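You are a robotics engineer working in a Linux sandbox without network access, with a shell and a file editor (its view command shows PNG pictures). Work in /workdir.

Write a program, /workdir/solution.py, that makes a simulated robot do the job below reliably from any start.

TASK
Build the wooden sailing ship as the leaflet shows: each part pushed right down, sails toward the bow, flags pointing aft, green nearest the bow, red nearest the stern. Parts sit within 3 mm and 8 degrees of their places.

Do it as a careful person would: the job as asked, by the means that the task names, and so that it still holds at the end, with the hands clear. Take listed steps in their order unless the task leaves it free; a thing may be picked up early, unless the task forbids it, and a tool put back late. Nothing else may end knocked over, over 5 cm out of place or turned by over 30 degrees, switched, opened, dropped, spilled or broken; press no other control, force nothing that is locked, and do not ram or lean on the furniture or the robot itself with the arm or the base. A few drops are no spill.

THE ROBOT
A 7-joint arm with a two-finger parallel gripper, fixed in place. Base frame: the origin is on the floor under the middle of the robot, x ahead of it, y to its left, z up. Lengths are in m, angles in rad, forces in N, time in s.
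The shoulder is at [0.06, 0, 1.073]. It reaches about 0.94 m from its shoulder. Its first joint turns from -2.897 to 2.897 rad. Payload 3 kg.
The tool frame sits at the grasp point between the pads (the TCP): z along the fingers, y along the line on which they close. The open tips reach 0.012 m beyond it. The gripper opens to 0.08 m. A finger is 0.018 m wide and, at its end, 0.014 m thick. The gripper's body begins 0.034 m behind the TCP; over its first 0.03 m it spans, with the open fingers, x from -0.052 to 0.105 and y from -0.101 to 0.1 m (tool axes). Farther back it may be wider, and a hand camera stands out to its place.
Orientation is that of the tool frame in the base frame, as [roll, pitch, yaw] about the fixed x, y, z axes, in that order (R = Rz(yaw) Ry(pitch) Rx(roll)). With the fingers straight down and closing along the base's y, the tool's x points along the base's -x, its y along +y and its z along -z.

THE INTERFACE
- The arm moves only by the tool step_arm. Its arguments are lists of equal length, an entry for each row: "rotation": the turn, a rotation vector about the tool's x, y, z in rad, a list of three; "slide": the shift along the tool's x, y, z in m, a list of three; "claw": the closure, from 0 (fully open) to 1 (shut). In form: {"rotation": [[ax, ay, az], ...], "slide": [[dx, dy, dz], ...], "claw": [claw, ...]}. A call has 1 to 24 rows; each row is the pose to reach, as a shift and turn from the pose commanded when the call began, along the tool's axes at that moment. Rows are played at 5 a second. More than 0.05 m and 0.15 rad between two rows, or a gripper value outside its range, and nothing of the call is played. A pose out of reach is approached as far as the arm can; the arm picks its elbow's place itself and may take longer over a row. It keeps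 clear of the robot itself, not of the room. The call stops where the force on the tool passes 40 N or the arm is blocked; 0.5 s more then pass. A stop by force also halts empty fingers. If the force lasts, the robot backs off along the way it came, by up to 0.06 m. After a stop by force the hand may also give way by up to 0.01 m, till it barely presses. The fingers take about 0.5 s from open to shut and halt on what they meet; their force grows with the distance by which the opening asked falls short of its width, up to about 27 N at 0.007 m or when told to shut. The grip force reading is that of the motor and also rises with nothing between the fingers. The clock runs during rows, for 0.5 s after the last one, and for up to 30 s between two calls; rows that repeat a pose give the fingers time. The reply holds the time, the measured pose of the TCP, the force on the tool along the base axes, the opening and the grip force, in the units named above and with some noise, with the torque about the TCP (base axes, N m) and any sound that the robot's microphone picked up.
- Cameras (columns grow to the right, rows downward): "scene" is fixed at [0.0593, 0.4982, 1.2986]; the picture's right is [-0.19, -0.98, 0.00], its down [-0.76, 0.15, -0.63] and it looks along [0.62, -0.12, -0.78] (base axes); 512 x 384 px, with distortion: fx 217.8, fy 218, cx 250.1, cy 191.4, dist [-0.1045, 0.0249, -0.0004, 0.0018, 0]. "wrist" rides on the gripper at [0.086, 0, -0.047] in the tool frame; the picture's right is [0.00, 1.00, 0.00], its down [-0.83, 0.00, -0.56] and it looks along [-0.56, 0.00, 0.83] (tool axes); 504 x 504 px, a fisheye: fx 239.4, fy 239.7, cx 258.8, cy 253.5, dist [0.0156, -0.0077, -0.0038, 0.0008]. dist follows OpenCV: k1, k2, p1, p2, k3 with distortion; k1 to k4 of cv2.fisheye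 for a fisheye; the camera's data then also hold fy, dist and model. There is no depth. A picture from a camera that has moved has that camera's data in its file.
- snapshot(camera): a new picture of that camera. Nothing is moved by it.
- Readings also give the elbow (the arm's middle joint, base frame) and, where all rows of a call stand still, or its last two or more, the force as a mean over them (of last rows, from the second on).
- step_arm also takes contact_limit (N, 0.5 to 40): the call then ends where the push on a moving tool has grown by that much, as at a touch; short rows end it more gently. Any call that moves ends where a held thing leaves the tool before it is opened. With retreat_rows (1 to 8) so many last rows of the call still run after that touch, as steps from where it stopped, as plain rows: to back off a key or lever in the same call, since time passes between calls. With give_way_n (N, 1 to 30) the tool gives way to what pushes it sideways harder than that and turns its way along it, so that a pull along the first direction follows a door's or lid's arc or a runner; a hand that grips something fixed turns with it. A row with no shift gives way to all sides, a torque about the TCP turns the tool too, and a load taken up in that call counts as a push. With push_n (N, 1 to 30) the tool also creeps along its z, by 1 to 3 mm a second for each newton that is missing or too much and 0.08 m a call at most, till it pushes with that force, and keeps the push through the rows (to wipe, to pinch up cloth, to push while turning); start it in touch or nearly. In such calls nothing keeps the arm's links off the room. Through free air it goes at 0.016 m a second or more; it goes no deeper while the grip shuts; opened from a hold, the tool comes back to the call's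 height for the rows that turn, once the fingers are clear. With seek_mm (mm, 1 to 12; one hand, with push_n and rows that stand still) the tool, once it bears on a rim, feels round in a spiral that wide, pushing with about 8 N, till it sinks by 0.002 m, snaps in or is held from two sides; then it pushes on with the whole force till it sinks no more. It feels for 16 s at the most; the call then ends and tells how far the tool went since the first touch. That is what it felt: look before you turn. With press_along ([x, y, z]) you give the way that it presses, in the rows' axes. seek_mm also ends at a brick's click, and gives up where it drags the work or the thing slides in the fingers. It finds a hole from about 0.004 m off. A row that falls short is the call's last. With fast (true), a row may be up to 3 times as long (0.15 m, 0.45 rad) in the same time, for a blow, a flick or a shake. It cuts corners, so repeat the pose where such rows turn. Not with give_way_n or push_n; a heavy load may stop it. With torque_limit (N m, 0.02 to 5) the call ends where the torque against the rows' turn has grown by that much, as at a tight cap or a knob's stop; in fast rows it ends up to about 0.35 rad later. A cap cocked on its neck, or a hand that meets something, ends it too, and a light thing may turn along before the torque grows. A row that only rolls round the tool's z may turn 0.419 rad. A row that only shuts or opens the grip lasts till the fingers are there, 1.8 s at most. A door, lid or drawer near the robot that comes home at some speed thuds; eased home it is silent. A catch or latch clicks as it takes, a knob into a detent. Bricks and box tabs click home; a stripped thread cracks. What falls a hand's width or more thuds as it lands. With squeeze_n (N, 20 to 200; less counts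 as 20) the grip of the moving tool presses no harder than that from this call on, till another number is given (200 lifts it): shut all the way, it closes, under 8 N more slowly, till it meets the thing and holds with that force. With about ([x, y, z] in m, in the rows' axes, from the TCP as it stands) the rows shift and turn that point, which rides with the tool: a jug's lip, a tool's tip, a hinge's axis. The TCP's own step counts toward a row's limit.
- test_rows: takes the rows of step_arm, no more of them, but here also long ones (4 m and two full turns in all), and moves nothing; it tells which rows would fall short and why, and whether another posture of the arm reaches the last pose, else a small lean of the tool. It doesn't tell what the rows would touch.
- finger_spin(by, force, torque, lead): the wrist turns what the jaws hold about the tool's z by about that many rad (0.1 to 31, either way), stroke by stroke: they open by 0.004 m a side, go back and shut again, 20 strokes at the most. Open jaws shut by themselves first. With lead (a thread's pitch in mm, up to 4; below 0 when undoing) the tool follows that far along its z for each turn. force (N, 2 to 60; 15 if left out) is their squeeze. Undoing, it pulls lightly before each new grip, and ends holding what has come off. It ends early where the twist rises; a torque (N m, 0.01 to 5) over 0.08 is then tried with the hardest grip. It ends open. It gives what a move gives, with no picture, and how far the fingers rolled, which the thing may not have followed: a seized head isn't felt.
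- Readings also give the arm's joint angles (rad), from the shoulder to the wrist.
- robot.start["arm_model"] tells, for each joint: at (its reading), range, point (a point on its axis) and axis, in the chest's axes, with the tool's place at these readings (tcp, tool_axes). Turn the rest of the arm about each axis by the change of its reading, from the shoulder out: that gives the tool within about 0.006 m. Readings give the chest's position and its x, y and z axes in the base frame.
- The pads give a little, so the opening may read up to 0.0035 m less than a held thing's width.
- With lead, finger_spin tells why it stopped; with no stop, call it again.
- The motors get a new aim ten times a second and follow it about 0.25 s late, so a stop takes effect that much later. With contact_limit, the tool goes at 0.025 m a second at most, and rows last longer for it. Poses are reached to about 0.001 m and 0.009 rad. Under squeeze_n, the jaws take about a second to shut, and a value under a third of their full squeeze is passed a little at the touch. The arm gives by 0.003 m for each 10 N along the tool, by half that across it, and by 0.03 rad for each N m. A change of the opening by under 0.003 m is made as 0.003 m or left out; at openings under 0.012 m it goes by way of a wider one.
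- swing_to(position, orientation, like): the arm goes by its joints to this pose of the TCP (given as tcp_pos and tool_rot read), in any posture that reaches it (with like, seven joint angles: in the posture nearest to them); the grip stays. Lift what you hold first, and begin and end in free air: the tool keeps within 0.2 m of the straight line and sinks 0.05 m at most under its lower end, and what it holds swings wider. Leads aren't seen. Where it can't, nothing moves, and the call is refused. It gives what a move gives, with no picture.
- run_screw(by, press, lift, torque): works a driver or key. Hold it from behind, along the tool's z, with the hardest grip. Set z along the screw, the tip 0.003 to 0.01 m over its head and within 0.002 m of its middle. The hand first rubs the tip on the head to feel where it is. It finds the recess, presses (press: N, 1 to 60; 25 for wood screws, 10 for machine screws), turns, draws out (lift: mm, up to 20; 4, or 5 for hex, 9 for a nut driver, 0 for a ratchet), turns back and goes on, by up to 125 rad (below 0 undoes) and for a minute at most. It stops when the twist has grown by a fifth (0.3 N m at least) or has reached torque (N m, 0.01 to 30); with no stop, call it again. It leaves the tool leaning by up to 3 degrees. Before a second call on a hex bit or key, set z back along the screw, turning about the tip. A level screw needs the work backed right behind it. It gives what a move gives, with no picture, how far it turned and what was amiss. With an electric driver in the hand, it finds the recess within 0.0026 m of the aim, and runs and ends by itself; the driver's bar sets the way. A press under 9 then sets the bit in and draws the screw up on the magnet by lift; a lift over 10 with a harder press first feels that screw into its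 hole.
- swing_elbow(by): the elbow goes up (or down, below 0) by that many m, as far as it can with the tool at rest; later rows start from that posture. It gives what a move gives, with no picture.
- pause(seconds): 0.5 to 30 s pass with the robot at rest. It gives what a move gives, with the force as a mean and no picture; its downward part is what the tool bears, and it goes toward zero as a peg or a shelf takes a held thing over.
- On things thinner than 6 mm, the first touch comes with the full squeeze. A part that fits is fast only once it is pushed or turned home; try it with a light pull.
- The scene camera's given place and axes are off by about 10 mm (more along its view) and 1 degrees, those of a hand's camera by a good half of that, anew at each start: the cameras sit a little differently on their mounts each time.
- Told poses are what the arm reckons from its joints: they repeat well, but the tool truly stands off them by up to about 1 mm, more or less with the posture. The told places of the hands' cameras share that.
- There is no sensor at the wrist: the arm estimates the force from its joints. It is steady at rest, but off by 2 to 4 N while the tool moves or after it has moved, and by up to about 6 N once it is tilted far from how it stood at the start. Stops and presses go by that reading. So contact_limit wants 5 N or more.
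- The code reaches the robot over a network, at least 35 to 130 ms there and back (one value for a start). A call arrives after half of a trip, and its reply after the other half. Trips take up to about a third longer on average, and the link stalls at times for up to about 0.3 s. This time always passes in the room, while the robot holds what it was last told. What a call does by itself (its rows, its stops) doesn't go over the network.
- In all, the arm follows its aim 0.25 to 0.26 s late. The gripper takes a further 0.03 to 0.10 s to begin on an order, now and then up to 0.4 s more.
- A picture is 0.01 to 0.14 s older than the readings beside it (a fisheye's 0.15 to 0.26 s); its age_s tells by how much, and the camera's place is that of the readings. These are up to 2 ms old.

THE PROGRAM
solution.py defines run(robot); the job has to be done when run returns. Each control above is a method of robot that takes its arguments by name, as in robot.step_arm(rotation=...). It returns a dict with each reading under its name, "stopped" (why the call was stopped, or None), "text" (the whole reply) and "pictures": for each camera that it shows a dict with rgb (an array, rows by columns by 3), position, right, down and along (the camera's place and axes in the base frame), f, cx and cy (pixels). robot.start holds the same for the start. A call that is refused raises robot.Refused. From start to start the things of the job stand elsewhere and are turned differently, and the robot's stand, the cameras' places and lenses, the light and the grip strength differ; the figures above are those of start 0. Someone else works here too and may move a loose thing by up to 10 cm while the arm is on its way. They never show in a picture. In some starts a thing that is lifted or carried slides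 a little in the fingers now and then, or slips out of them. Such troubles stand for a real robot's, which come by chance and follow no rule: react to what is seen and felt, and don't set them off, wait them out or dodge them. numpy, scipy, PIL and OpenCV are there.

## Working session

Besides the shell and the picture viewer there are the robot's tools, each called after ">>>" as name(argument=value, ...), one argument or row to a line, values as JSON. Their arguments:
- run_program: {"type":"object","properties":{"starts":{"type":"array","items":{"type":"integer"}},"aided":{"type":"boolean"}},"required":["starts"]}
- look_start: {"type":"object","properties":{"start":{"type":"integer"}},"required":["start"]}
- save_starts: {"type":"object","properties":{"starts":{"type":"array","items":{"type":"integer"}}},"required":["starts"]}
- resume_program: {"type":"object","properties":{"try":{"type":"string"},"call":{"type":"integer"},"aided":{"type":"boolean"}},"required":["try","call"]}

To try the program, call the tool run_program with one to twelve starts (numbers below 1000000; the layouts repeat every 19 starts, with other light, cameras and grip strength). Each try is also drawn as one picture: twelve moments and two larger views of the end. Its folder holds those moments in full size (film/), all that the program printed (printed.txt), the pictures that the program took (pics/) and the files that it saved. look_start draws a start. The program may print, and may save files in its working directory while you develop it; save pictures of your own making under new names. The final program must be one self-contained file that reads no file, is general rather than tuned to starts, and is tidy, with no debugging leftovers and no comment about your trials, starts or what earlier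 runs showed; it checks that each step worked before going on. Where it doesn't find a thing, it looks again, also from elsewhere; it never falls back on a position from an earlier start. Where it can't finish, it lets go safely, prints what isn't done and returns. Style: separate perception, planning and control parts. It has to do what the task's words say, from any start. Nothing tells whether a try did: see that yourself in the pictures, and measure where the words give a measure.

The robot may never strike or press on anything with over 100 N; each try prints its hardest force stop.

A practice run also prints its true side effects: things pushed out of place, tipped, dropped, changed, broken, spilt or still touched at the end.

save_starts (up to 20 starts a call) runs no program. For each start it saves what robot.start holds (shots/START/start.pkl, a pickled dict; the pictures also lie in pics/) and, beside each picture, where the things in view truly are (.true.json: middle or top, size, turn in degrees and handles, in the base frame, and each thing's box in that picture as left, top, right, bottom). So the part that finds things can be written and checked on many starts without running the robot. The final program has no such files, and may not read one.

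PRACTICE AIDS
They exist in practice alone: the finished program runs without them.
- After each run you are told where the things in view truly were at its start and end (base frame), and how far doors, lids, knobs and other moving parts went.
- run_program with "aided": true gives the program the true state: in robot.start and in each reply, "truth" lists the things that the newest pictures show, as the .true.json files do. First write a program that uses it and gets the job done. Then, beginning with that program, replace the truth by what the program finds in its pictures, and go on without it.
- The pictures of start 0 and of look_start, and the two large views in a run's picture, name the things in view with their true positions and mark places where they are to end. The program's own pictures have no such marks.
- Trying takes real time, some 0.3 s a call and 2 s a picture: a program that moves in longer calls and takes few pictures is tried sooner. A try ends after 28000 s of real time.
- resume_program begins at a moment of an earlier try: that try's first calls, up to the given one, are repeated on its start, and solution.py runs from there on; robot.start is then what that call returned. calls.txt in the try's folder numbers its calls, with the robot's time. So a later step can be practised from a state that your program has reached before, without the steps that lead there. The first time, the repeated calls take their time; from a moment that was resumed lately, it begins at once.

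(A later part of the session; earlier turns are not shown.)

View /workdir/tmp/v.png

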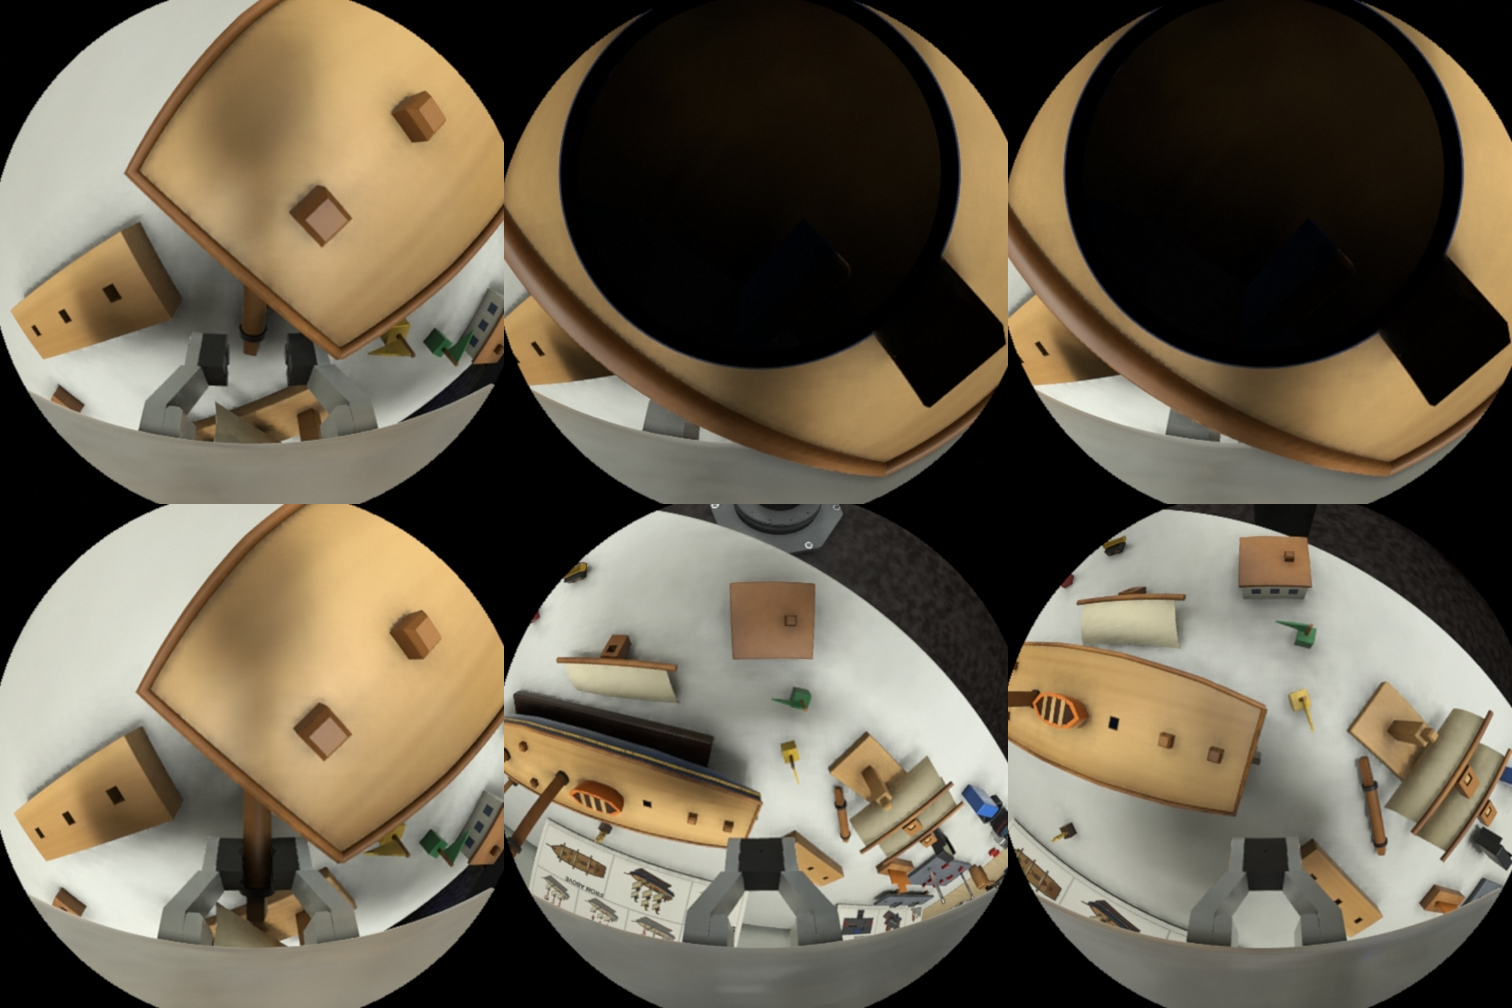

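```bash
cd /workdir && for d in runs/0{1,2}[0-7]_*; do n=$(grep -c "slipped out" $d/log.txt 2>/dev/null); s=$(grep -c "SLID" $d/log.txt 2>/dev/null); [ "${n:-0}" != 0 -o "${s:-0}" -gt 1 ] && echo $d slipped $n slid $s $(tail -c 60 $d/printed.txt | tr '\n' ' '); done; python dev/build.py
```

```text
runs/015_start38 slipped 0 slid 3 The ship is built.
runs/015_start39 slipped 1 slid 3 could not be broadcast together with shapes (768,) (708,)
runs/015_start42 slipped 0 slid 2 could not be broadcast together with shapes (708,) (768,)
runs/020_start73 slipped 1 slid 0 small sail at the stern, green flag, yellow flag, red flag
runs/020_start78 slipped 0 slid 2 small sail at the stern, green flag, yellow flag, red flag
runs/021_start107 slipped 2 slid 0 small sail at the stern, green flag, yellow flag, red flag
runs/024_start121 slipped 0 slid 5 The ship is built.
runs/024_start126 slipped 0 slid 3 small sail at the stern, green flag, yellow flag, red flag
runs/024_start129 slipped 2 slid 7 small sail at the stern, green flag, yellow flag, red flag
runs/024_start131 slipped 0 slid 5 small sail at the stern, green flag, yellow flag, red flag
runs/025_start150 slipped 0 slid 2 small sail at the stern, green flag, yellow flag, red flag
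runs/026_start153 slipped 0 slid 2 The ship is built.
runs/026_start154 slipped 0 slid 7 The ship is built.
runs/026_start156 slipped 0 slid 5 The ship is built.
runs/026_start164 slipped 0 slid 3 The ship is built.
runs/026_start167 slipped 1 slid 4 The ship is built.
runs/026_start169 slipped 1 slid 6 The ship is built.
runs/027_start179 slipped 0 slid 3 The ship is built.
runs/027_start181 slipped 4 slid 4 small sail at the stern, green flag, yellow flag, red flag
3060 lines
```

>>> run_program(
  starts=[181,129,107,217,218,219,220,221,222],
  aided=true,
)

```text
start 181: the program ran to its end; ended at 1314 s after 974 calls; force stops 0; side effects: none; picture: runs/030_start181/film.png
truly, at the start (base frame, m): ship hull middle [0.498, 0.492, 0.791], turned -45.0 degrees; ship cabin middle [0.316, 0.52, 0.759], turned 48.0 degrees; ship helm middle [0.524, 0.276, 0.759], turned 51.0 degrees; lifeboat middle [0.392, 0.313, 0.748], turned 53.0 degrees; model cannon middle [0.548, 0.6, 0.751], turned -178.0 degrees; model cannon middle [0.745, 0.451, 0.751], turned -91.0 degrees; short mast middle [0.429, 0.727, 0.803], turned -50.0 degrees; large sail middle [0.193, 0.655, 0.75], turned 6.0 degrees; topmast middle [0.604, 0.041, 0.783], turned 11.0 degrees; small sail middle [0.459, 0.202, 0.748], turned 61.0 degrees; red flag middle [0.405, 0.41, 0.758], turned -160.0 degrees; long mast middle [0.397, 0.766, 0.813], turned -50.0 degrees; large sail middle [0.132, 0.573, 0.785], turned -56.0 degrees; topmast middle [0.793, 0.388, 0.783], turned 132.0 degrees; small sail middle [0.607, 0.27, 0.748], turned 60.0 degrees; yellow flag middle [0.276, 0.464, 0.758], turned 152.0 degrees
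truly, at the end (base frame, m): ship hull middle [0.498, 0.492, 0.791], turned -45.0 degrees; ship cabin middle [0.372, 0.618, 0.829], turned -45.0 degrees; ship helm middle [0.381, 0.609, 0.859], turned 135.0 degrees; lifeboat middle [0.447, 0.543, 0.818], turned 135.0 degrees; model cannon middle [0.498, 0.452, 0.821], turned -45.0 degrees; short mast middle [0.414, 0.576, 0.851], turned -135.0 degrees; large sail middle [0.416, 0.574, 0.866], turned -45.0 degrees; topmast middle [0.481, 0.509, 0.956], turned -45.0 degrees; small sail middle [0.484, 0.506, 0.966], turned -45.0 degrees; red flag middle [0.407, 0.584, 0.986], turned -45.0 degrees; long mast middle [0.481, 0.509, 0.861], turned -135.0 degrees; large sail middle [0.554, 0.436, 0.866], turned -46.0 degrees; topmast middle [0.414, 0.577, 0.936], turned 45.0 degrees; small sail middle [0.416, 0.574, 0.946], turned -45.0 degrees; yellow flag middle [0.475, 0.516, 1.006], turned -46.0 degrees; short mast middle [0.552, 0.438, 0.851], turned 45.0 degrees
The ship is built.

start 129: the program ran to its end; ended at 1607 s after 1148 calls; force stops 0; side effects: none; picture: runs/030_start129/film.png
truly, at the start (base frame, m): ship hull middle [0.453, 0.409, 0.791], turned -45.0 degrees; ship cabin middle [0.164, 0.444, 0.759], turned 102.0 degrees; ship helm middle [0.424, 0.257, 0.759], turned 114.0 degrees; lifeboat middle [0.245, 0.318, 0.748], turned -148.0 degrees; model cannon middle [0.476, 0.241, 0.751], turned 54.0 degrees; model cannon middle [0.676, 0.226, 0.751], turned -169.0 degrees; short mast middle [0.268, 0.671, 0.803], turned -72.0 degrees; large sail middle [0.132, 0.689, 0.766], turned -167.0 degrees; topmast middle [0.378, 0.303, 0.783], turned -143.0 degrees; small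 sail middle [0.365, 0.159, 0.761], turned 103.0 degrees; red flag middle [0.398, 0.353, 0.758], turned -50.0 degrees; long mast middle [0.253, 0.718, 0.813], turned -72.0 degrees; large sail middle [0.042, 0.531, 0.784], turned -27.0 degrees; topmast middle [0.616, 0.406, 0.783], turned -153.0 degrees; small sail middle [0.554, 0.086, 0.779], turned -33.0 degrees; yellow flag middle [0.237, 0.486, 0.758], turned -130.0 degrees
truly, at the end (base frame, m): ship hull middle [0.453, 0.41, 0.791], turned -45.0 degrees; ship cabin middle [0.327, 0.536, 0.829], turned -45.0 degrees; ship helm middle [0.336, 0.528, 0.859], turned 135.0 degrees; lifeboat middle [0.402, 0.461, 0.818], turned 135.0 degrees; model cannon middle [0.493, 0.41, 0.821], turned 135.0 degrees; model cannon middle [0.453, 0.37, 0.821], turned -45.0 degrees; short mast middle [0.369, 0.494, 0.851], turned -45.0 degrees; large sail middle [0.371, 0.492, 0.866], turned -45.0 degrees; topmast middle [0.436, 0.427, 0.956], turned -45.0 degrees; small sail middle [0.439, 0.425, 0.966], turned -45.0 degrees; red flag middle [0.362, 0.502, 0.986], turned -46.0 degrees; long mast middle [0.436, 0.427, 0.861], turned -45.0 degrees; large sail middle [0.509, 0.354, 0.866], turned -45.0 degrees; topmast middle [0.369, 0.494, 0.936], turned -45.0 degrees; small sail middle [0.51, 0.354, 0.946], turned -45.0 degrees; yellow flag middle [0.429, 0.434, 1.006], turned -45.0 degrees
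The ship is built.

start 107: the program ran to its end; ended at 1490 s after 1090 calls; force stops 0; side effects: none; picture: runs/030_start107/film.png
truly, at the start (base frame, m): ship hull middle [0.52, 0.542, 0.791], turned -51.0 degrees; ship cabin middle [0.312, 0.493, 0.759], turned 47.0 degrees; ship helm middle [0.22, 0.476, 0.759], turned 28.0 degrees; lifeboat middle [0.241, 0.652, 0.748], turned 175.0 degrees; model cannon middle [0.501, 0.157, 0.751], turned -49.0 degrees; model cannon middle [0.493, 0.424, 0.751], turned -180.0 degrees; short mast middle [0.312, 0.791, 0.803], turned -33.0 degrees; large sail middle [0.109, 0.762, 0.766], turned 151.0 degrees; topmast middle [0.712, 0.357, 0.783], turned 4.0 degrees; small sail middle [0.488, 0.247, 0.748], turned 107.0 degrees; red flag middle [0.411, 0.471, 0.758], turned -135.0 degrees; long mast middle [0.27, 0.819, 0.813], turned -33.0 degrees; large sail middle [0.156, 0.63, 0.784], turned -35.0 degrees; topmast middle [0.561, 0.094, 0.783], turned -135.0 degrees; small sail middle [0.614, 0.171, 0.779], turned -45.0 degrees; yellow flag middle [0.286, 0.427, 0.758], turned -164.0 degrees
truly, at the end (base frame, m): ship hull middle [0.52, 0.542, 0.791], turned -51.0 degrees; ship cabin middle [0.408, 0.681, 0.829], turned -51.0 degrees; ship helm middle [0.416, 0.672, 0.859], turned -51.0 degrees; lifeboat middle [0.475, 0.599, 0.818], turned 129.0 degrees; model cannon middle [0.516, 0.503, 0.821], turned -51.0 degrees; model cannon middle [0.559, 0.538, 0.821], turned 130.0 degrees; large sail middle [0.448, 0.633, 0.866], turned -51.0 degrees; topmast middle [0.568, 0.483, 0.936], turned -51.0 degrees; small sail middle [0.508, 0.559, 0.966], turned -51.0 degrees; red flag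 middle [0.44, 0.643, 0.986], turned -51.0 degrees; long mast middle [0.505, 0.561, 0.861], turned -141.0 degrees; large sail middle [0.571, 0.481, 0.866], turned -51.0 degrees; topmast middle [0.446, 0.635, 0.936], turned 39.0 degrees; small sail middle [0.571, 0.481, 0.946], turned -51.0 degrees; yellow flag middle [0.499, 0.569, 1.006], turned -51.0 degrees; short mast middle [0.568, 0.484, 0.851], turned 39.0 degrees
The ship is built.

start 217: the program ran to its end; ended at 1209 s after 944 calls; force stops 0; side effects: none; picture: runs/030_start217/film.png
truly, at the start (base frame, m): ship hull middle [0.401, 0.473, 0.791], turned -44.0 degrees; ship cabin middle [0.123, 0.453, 0.759], turned 6.0 degrees; ship helm middle [0.315, 0.415, 0.759], turned 164.0 degrees; lifeboat middle [0.214, 0.341, 0.748], turned 113.0 degrees; model cannon middle [0.515, 0.243, 0.751], turned -12.0 degrees; short mast middle [0.161, 0.699, 0.803], turned -43.0 degrees; large sail middle [-0.039, 0.605, 0.784], turned -40.0 degrees; topmast middle [0.689, 0.36, 0.783], turned -105.0 degrees; small sail middle [0.369, 0.215, 0.748], turned 78.0 degrees; red flag middle [0.36, 0.361, 0.758], turned -67.0 degrees; long mast middle [0.124, 0.733, 0.813], turned -43.0 degrees; large sail middle [0.004, 0.57, 0.784], turned -40.0 degrees; topmast middle [0.634, 0.329, 0.783], turned -13.0 degrees; small sail middle [0.476, 0.152, 0.779], turned -45.0 degrees; yellow flag middle [0.231, 0.503, 0.758], turned -61.0 degrees; short mast middle [0.198, 0.665, 0.803], turned -43.0 degrees
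truly, at the end (base frame, m): ship hull middle [0.401, 0.472, 0.791], turned -45.0 degrees; ship cabin middle [0.273, 0.598, 0.829], turned -45.0 degrees; ship helm middle [0.282, 0.59, 0.859], turned 135.0 degrees; lifeboat middle [0.349, 0.524, 0.818], turned -45.0 degrees; model cannon middle [0.44, 0.473, 0.821], turned 135.0 degrees; model cannon middle [0.4, 0.433, 0.821], turned -45.0 degrees; short mast middle [0.316, 0.556, 0.851], turned -134.0 degrees; large sail middle [0.457, 0.417, 0.866], turned -44.0 degrees; topmast middle [0.384, 0.49, 0.956], turned -45.0 degrees; small sail middle [0.319, 0.554, 0.946], turned -44.0 degrees; red flag middle [0.309, 0.563, 0.986], turned -43.0 degrees; long mast middle [0.383, 0.49, 0.861], turned 45.0 degrees; large sail middle [0.386, 0.487, 0.886], turned -45.0 degrees; topmast middle [0.455, 0.42, 0.936], turned 45.0 degrees; small sail middle [0.458, 0.417, 0.946], turned -45.0 degrees; yellow flag middle [0.377, 0.497, 1.006], turned -45.0 degrees
The ship is built.

start 218: the program ran to its end; ended at 1583 s after 1084 calls; force stops 0; side effects: kit main top on the floor; picture: runs/030_start218/film.png
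truly, at the start (base frame, m): ship hull middle [0.467, 0.549, 0.791], turned 146.0 degrees; ship cabin middle [0.176, 0.455, 0.759], turned -58.0 degrees; ship helm middle [0.285, 0.566, 0.759], turned 21.0 degrees; lifeboat middle [0.266, 0.335, 0.748], turned 73.0 degrees; model cannon middle [0.52, 0.306, 0.751], turned 93.0 degrees; model cannon middle [0.354, 0.223, 0.751], turned 113.0 degrees; short mast middle [0.197, 0.8, 0.803], turned -75.0 degrees; large sail middle [-0.008, 0.661, 0.761], turned 173.0 degrees; topmast middle [0.325, 0.494, 0.783], turned 12.0 degrees; small sail middle [0.42, 0.231, 0.748], turned -111.0 degrees; red flag middle [0.324, 0.292, 0.758], turned -81.0 degrees; long mast middle [0.185, 0.848, 0.813], turned -75.0 degrees; large sail middle [0.088, 0.678, 0.784], turned -34.0 degrees; topmast middle [0.468, 0.129, 0.783], turned -122.0 degrees; small sail middle [0.61, 0.254, 0.748], turned -129.0 degrees; yellow flag middle [0.244, 0.496, 0.758], turned -64.0 degrees
truly, at the end (base frame, m): ship hull middle [0.467, 0.549, 0.791], turned 146.0 degrees; ship cabin middle [0.614, 0.449, 0.829], turned 146.0 degrees; ship helm middle [0.605, 0.456, 0.859], turned -34.0 degrees; lifeboat middle [0.527, 0.508, 0.818], turned -35.0 degrees; model cannon middle [0.428, 0.541, 0.821], turned -35.0 degrees; model cannon middle [0.46, 0.588, 0.821], turned 146.0 degrees; short mast middle [0.566, 0.482, 0.851], turned -34.0 degrees; large sail middle [0.563, 0.484, 0.866], turned 146.0 degrees; topmast middle [0.488, 0.535, 0.956], turned -125.0 degrees; small sail middle [0.522, 0.34, 0.748], turned 31.0 degrees; red flag middle [0.324, 0.292, 0.758], turned -81.0 degrees; long mast middle [0.487, 0.535, 0.861], turned -34.0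 degrees; large sail middle [0.402, 0.593, 0.866], turned 146.0 degrees; topmast middle [0.262, -0.143, 0.01], turned 97.0 degrees; small sail middle [0.409, 0.354, 0.748], turned 30.0 degrees; yellow flag middle [0.244, 0.496, 0.758], turned -64.0 degrees
Stopped, as a part could not be found or taken.
Not fitted: topmast at the stern, small sail at the bow, small sail in the middle, small sail at the stern, green flag, yellow flag, red flag

start 219: the program ran to its end; ended at 1215 s after 913 calls; force stops 0; side effects: none; picture: runs/030_start219/film.png
truly, at the start (base frame, m): ship hull middle [0.498, 0.492, 0.791], turned -45.0 degrees; ship cabin middle [0.316, 0.52, 0.759], turned 48.0 degrees; ship helm middle [0.524, 0.276, 0.759], turned 51.0 degrees; lifeboat middle [0.392, 0.313, 0.748], turned 53.0 degrees; model cannon middle [0.548, 0.6, 0.751], turned -178.0 degrees; model cannon middle [0.745, 0.451, 0.751], turned -91.0 degrees; short mast middle [0.429, 0.727, 0.803], turned -50.0 degrees; large sail middle [0.193, 0.655, 0.75], turned 6.0 degrees; topmast middle [0.604, 0.041, 0.783], turned 11.0 degrees; small sail middle [0.459, 0.202, 0.748], turned 61.0 degrees; red flag middle [0.405, 0.41, 0.758], turned -160.0 degrees; long mast middle [0.397, 0.766, 0.813], turned -50.0 degrees; large sail middle [0.132, 0.573, 0.785], turned -56.0 degrees; topmast middle [0.793, 0.388, 0.783], turned 132.0 degrees; small sail middle [0.607, 0.27, 0.748], turned 60.0 degrees; yellow flag middle [0.276, 0.464, 0.758], turned 152.0 degrees
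truly, at the end (base frame, m): ship hull middle [0.497, 0.49, 0.791], turned -46.0 degrees; ship cabin middle [0.372, 0.619, 0.829], turned -46.0 degrees; ship helm middle [0.38, 0.61, 0.859], turned 134.0 degrees; lifeboat middle [0.446, 0.542, 0.818], turned 134.0 degrees; model cannon middle [0.536, 0.49, 0.821], turned 133.0 degrees; model cannon middle [0.495, 0.451, 0.821], turned -48.0 degrees; short mast middle [0.414, 0.576, 0.851], turned -136.0 degrees; large sail middle [0.416, 0.574, 0.866], turned -46.0 degrees; topmast middle [0.479, 0.508, 0.956], turned 44.0 degrees; small sail middle [0.482, 0.505, 0.966], turned -46.0 degrees; red flag middle [0.407, 0.584, 0.986], turned -46.0 degrees; long mast middle [0.479, 0.508, 0.861], turned -136.0 degrees; large sail middle [0.552, 0.434, 0.866], turned -45.0 degrees; topmast middle [0.414, 0.577, 0.936], turned 44.0 degrees; small sail middle [0.416, 0.574, 0.946], turned -46.0 degrees; yellow flag middle [0.472, 0.515, 1.006], turned -46.0 degrees
The ship is built.

start 220: the program ran to its end; ended at 1345 s after 998 calls; force stops 0; side effects: none; picture: runs/030_start220/film.png
truly, at the start (base frame, m): ship hull middle [0.547, 0.452, 0.791], turned 134.0 degrees; ship cabin middle [0.284, 0.449, 0.759], turned -112.0 degrees; ship helm middle [0.428, 0.237, 0.759], turned 51.0 degrees; lifeboat middle [0.45, 0.361, 0.748], turned 149.0 degrees; model cannon middle [0.433, 0.178, 0.751], turned -52.0 degrees; model cannon middle [0.733, 0.278, 0.751], turned -83.0 degrees; short mast middle [0.245, 0.713, 0.803], turned -76.0 degrees; large sail middle [0.088, 0.643, 0.784], turned -49.0 degrees; topmast middle [0.735, 0.18, 0.783], turned -162.0 degrees; small sail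 middle [0.533, 0.214, 0.748], turned 108.0 degrees; red flag middle [0.512, 0.333, 0.758], turned -40.0 degrees; long mast middle [0.232, 0.761, 0.813], turned -76.0 degrees; large sail middle [0.124, 0.602, 0.784], turned -49.0 degrees; topmast middle [0.481, 0.088, 0.783], turned 125.0 degrees; small sail middle [0.633, 0.096, 0.779], turned -46.0 degrees; yellow flag middle [0.227, 0.384, 0.758], turned 93.0 degrees
truly, at the end (base frame, m): ship hull middle [0.547, 0.452, 0.791], turned 134.0 degrees; ship cabin middle [0.669, 0.323, 0.829], turned 134.0 degrees; ship helm middle [0.661, 0.332, 0.859], turned -47.0 degrees; lifeboat middle [0.597, 0.4, 0.818], turned -46.0 degrees; model cannon middle [0.548, 0.491, 0.821], turned 134.0 degrees; model cannon middle [0.507, 0.453, 0.821], turned -46.0 degrees; short mast middle [0.629, 0.366, 0.851], turned 44.0 degrees; large sail middle [0.492, 0.51, 0.866], turned 134.0 degrees; topmast middle [0.564, 0.434, 0.956], turned -137.0 degrees; small sail middle [0.562, 0.437, 0.966], turned 134.0 degrees; red flag middle [0.637, 0.359, 0.986], turned 134.0 degrees; long mast middle [0.564, 0.434, 0.861], turned 134.0 degrees; large sail middle [0.561, 0.437, 0.886], turned 133.0 degrees; topmast middle [0.63, 0.366, 0.936], turned -46.0 degrees; small sail middle [0.492, 0.51, 0.946], turned 134.0 degrees; short mast middle [0.495, 0.507, 0.851], turned 44.0 degrees
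The ship is built.

start 221: the program ran to its end; ended at 1667 s after 1244 calls; force stops 0; side effects: none; picture: runs/030_start221/film.png
truly, at the start (base frame, m): ship hull middle [0.52, 0.542, 0.791], turned -51.0 degrees; ship cabin middle [0.312, 0.493, 0.759], turned 47.0 degrees; ship helm middle [0.22, 0.476, 0.759], turned 28.0 degrees; lifeboat middle [0.241, 0.652, 0.748], turned 175.0 degrees; model cannon middle [0.501, 0.157, 0.751], turned -49.0 degrees; model cannon middle [0.493, 0.424, 0.751], turned -180.0 degrees; short mast middle [0.312, 0.791, 0.803], turned -33.0 degrees; large sail middle [0.109, 0.762, 0.766], turned 151.0 degrees; topmast middle [0.712, 0.357, 0.783], turned 4.0 degrees; small sail middle [0.488, 0.247, 0.748], turned 107.0 degrees; red flag middle [0.411, 0.471, 0.758], turned -135.0 degrees; long mast middle [0.27, 0.819, 0.813], turned -33.0 degrees; large sail middle [0.156, 0.63, 0.784], turned -35.0 degrees; topmast middle [0.561, 0.094, 0.783], turned -135.0 degrees; small sail middle [0.614, 0.171, 0.779], turned -45.0 degrees; yellow flag middle [0.286, 0.427, 0.758], turned -164.0 degrees
truly, at the end (base frame, m): ship hull middle [0.52, 0.542, 0.791], turned -51.0 degrees; ship cabin middle [0.408, 0.68, 0.829], turned -51.0 degrees; ship helm middle [0.415, 0.671, 0.859], turned -51.0 degrees; lifeboat middle [0.474, 0.599, 0.818], turned 129.0 degrees; model cannon middle [0.516, 0.503, 0.821], turned -51.0 degrees; short mast middle [0.445, 0.635, 0.851], turned -141.0 degrees; large sail middle [0.447, 0.632, 0.866], turned -50.0 degrees; topmast middle [0.505, 0.561, 0.956], turned -51.0 degrees; small sail middle [0.508, 0.558, 0.966], turned -50.0 degrees; red flag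 middle [0.439, 0.643, 0.986], turned -51.0 degrees; long mast middle [0.505, 0.561, 0.861], turned 39.0 degrees; large sail middle [0.57, 0.481, 0.866], turned -51.0 degrees; topmast middle [0.445, 0.635, 0.936], turned -51.0 degrees; small sail middle [0.57, 0.481, 0.946], turned -51.0 degrees; yellow flag middle [0.499, 0.569, 1.006], turned -50.0 degrees; short mast middle [0.568, 0.484, 0.851], turned 129.0 degrees
The ship is built.

start 222: the program ran to its end; ended at 1245 s after 972 calls; force stops 0; side effects: none; picture: runs/030_start222/film.png
truly, at the start (base frame, m): ship hull middle [0.515, 0.455, 0.791], turned 134.0 degrees; ship cabin middle [0.198, 0.437, 0.759], turned 92.0 degrees; ship helm middle [0.382, 0.17, 0.759], turned -39.0 degrees; lifeboat middle [0.187, 0.338, 0.748], turned 124.0 degrees; model cannon middle [0.421, 0.098, 0.751], turned -84.0 degrees; model cannon middle [0.313, 0.357, 0.751], turned -68.0 degrees; short mast middle [0.181, 0.671, 0.803], turned -56.0 degrees; large sail middle [0.053, 0.619, 0.784], turned -41.0 degrees; topmast middle [0.616, 0.224, 0.783], turned -50.0 degrees; small sail middle [0.487, 0.198, 0.748], turned 63.0 degrees; red flag middle [0.375, 0.347, 0.758], turned -90.0 degrees; long mast middle [0.153, 0.712, 0.813], turned -56.0 degrees; large sail middle [0.095, 0.583, 0.784], turned -41.0 degrees; topmast middle [0.519, 0.313, 0.783], turned 106.0 degrees; small sail middle [0.545, 0.105, 0.779], turned -44.0 degrees; yellow flag middle [0.249, 0.36, 0.758], turned -161.0 degrees
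truly, at the end (base frame, m): ship hull middle [0.515, 0.455, 0.791], turned 134.0 degrees; ship cabin middle [0.639, 0.327, 0.829], turned 134.0 degrees; lifeboat middle [0.566, 0.403, 0.818], turned 134.0 degrees; model cannon middle [0.476, 0.455, 0.821], turned -46.0 degrees; model cannon middle [0.516, 0.494, 0.821], turned 134.0 degrees; short mast middle [0.599, 0.369, 0.851], turned 44.0 degrees; large sail middle [0.46, 0.512, 0.866], turned 134.0 degrees; topmast middle [0.599, 0.369, 0.936], turned 44.0 degrees; small sail middle [0.596, 0.371, 0.946], turned 134.0 degrees; red flag middle [0.605, 0.362, 0.986], turned 134.0 degrees; long mast middle [0.533, 0.437, 0.861], turned 134.0 degrees; large sail middle [0.596, 0.372, 0.866], turned 134.0 degrees; topmast middle [0.533, 0.438, 0.956], turned 134.0 degrees; small sail middle [0.46, 0.512, 0.946], turned 134.0 degrees; yellow flag middle [0.539, 0.431, 1.006], turned 134.0 degrees; short mast middle [0.463, 0.509, 0.851], turned -136.0 degrees
The ship is built.
```

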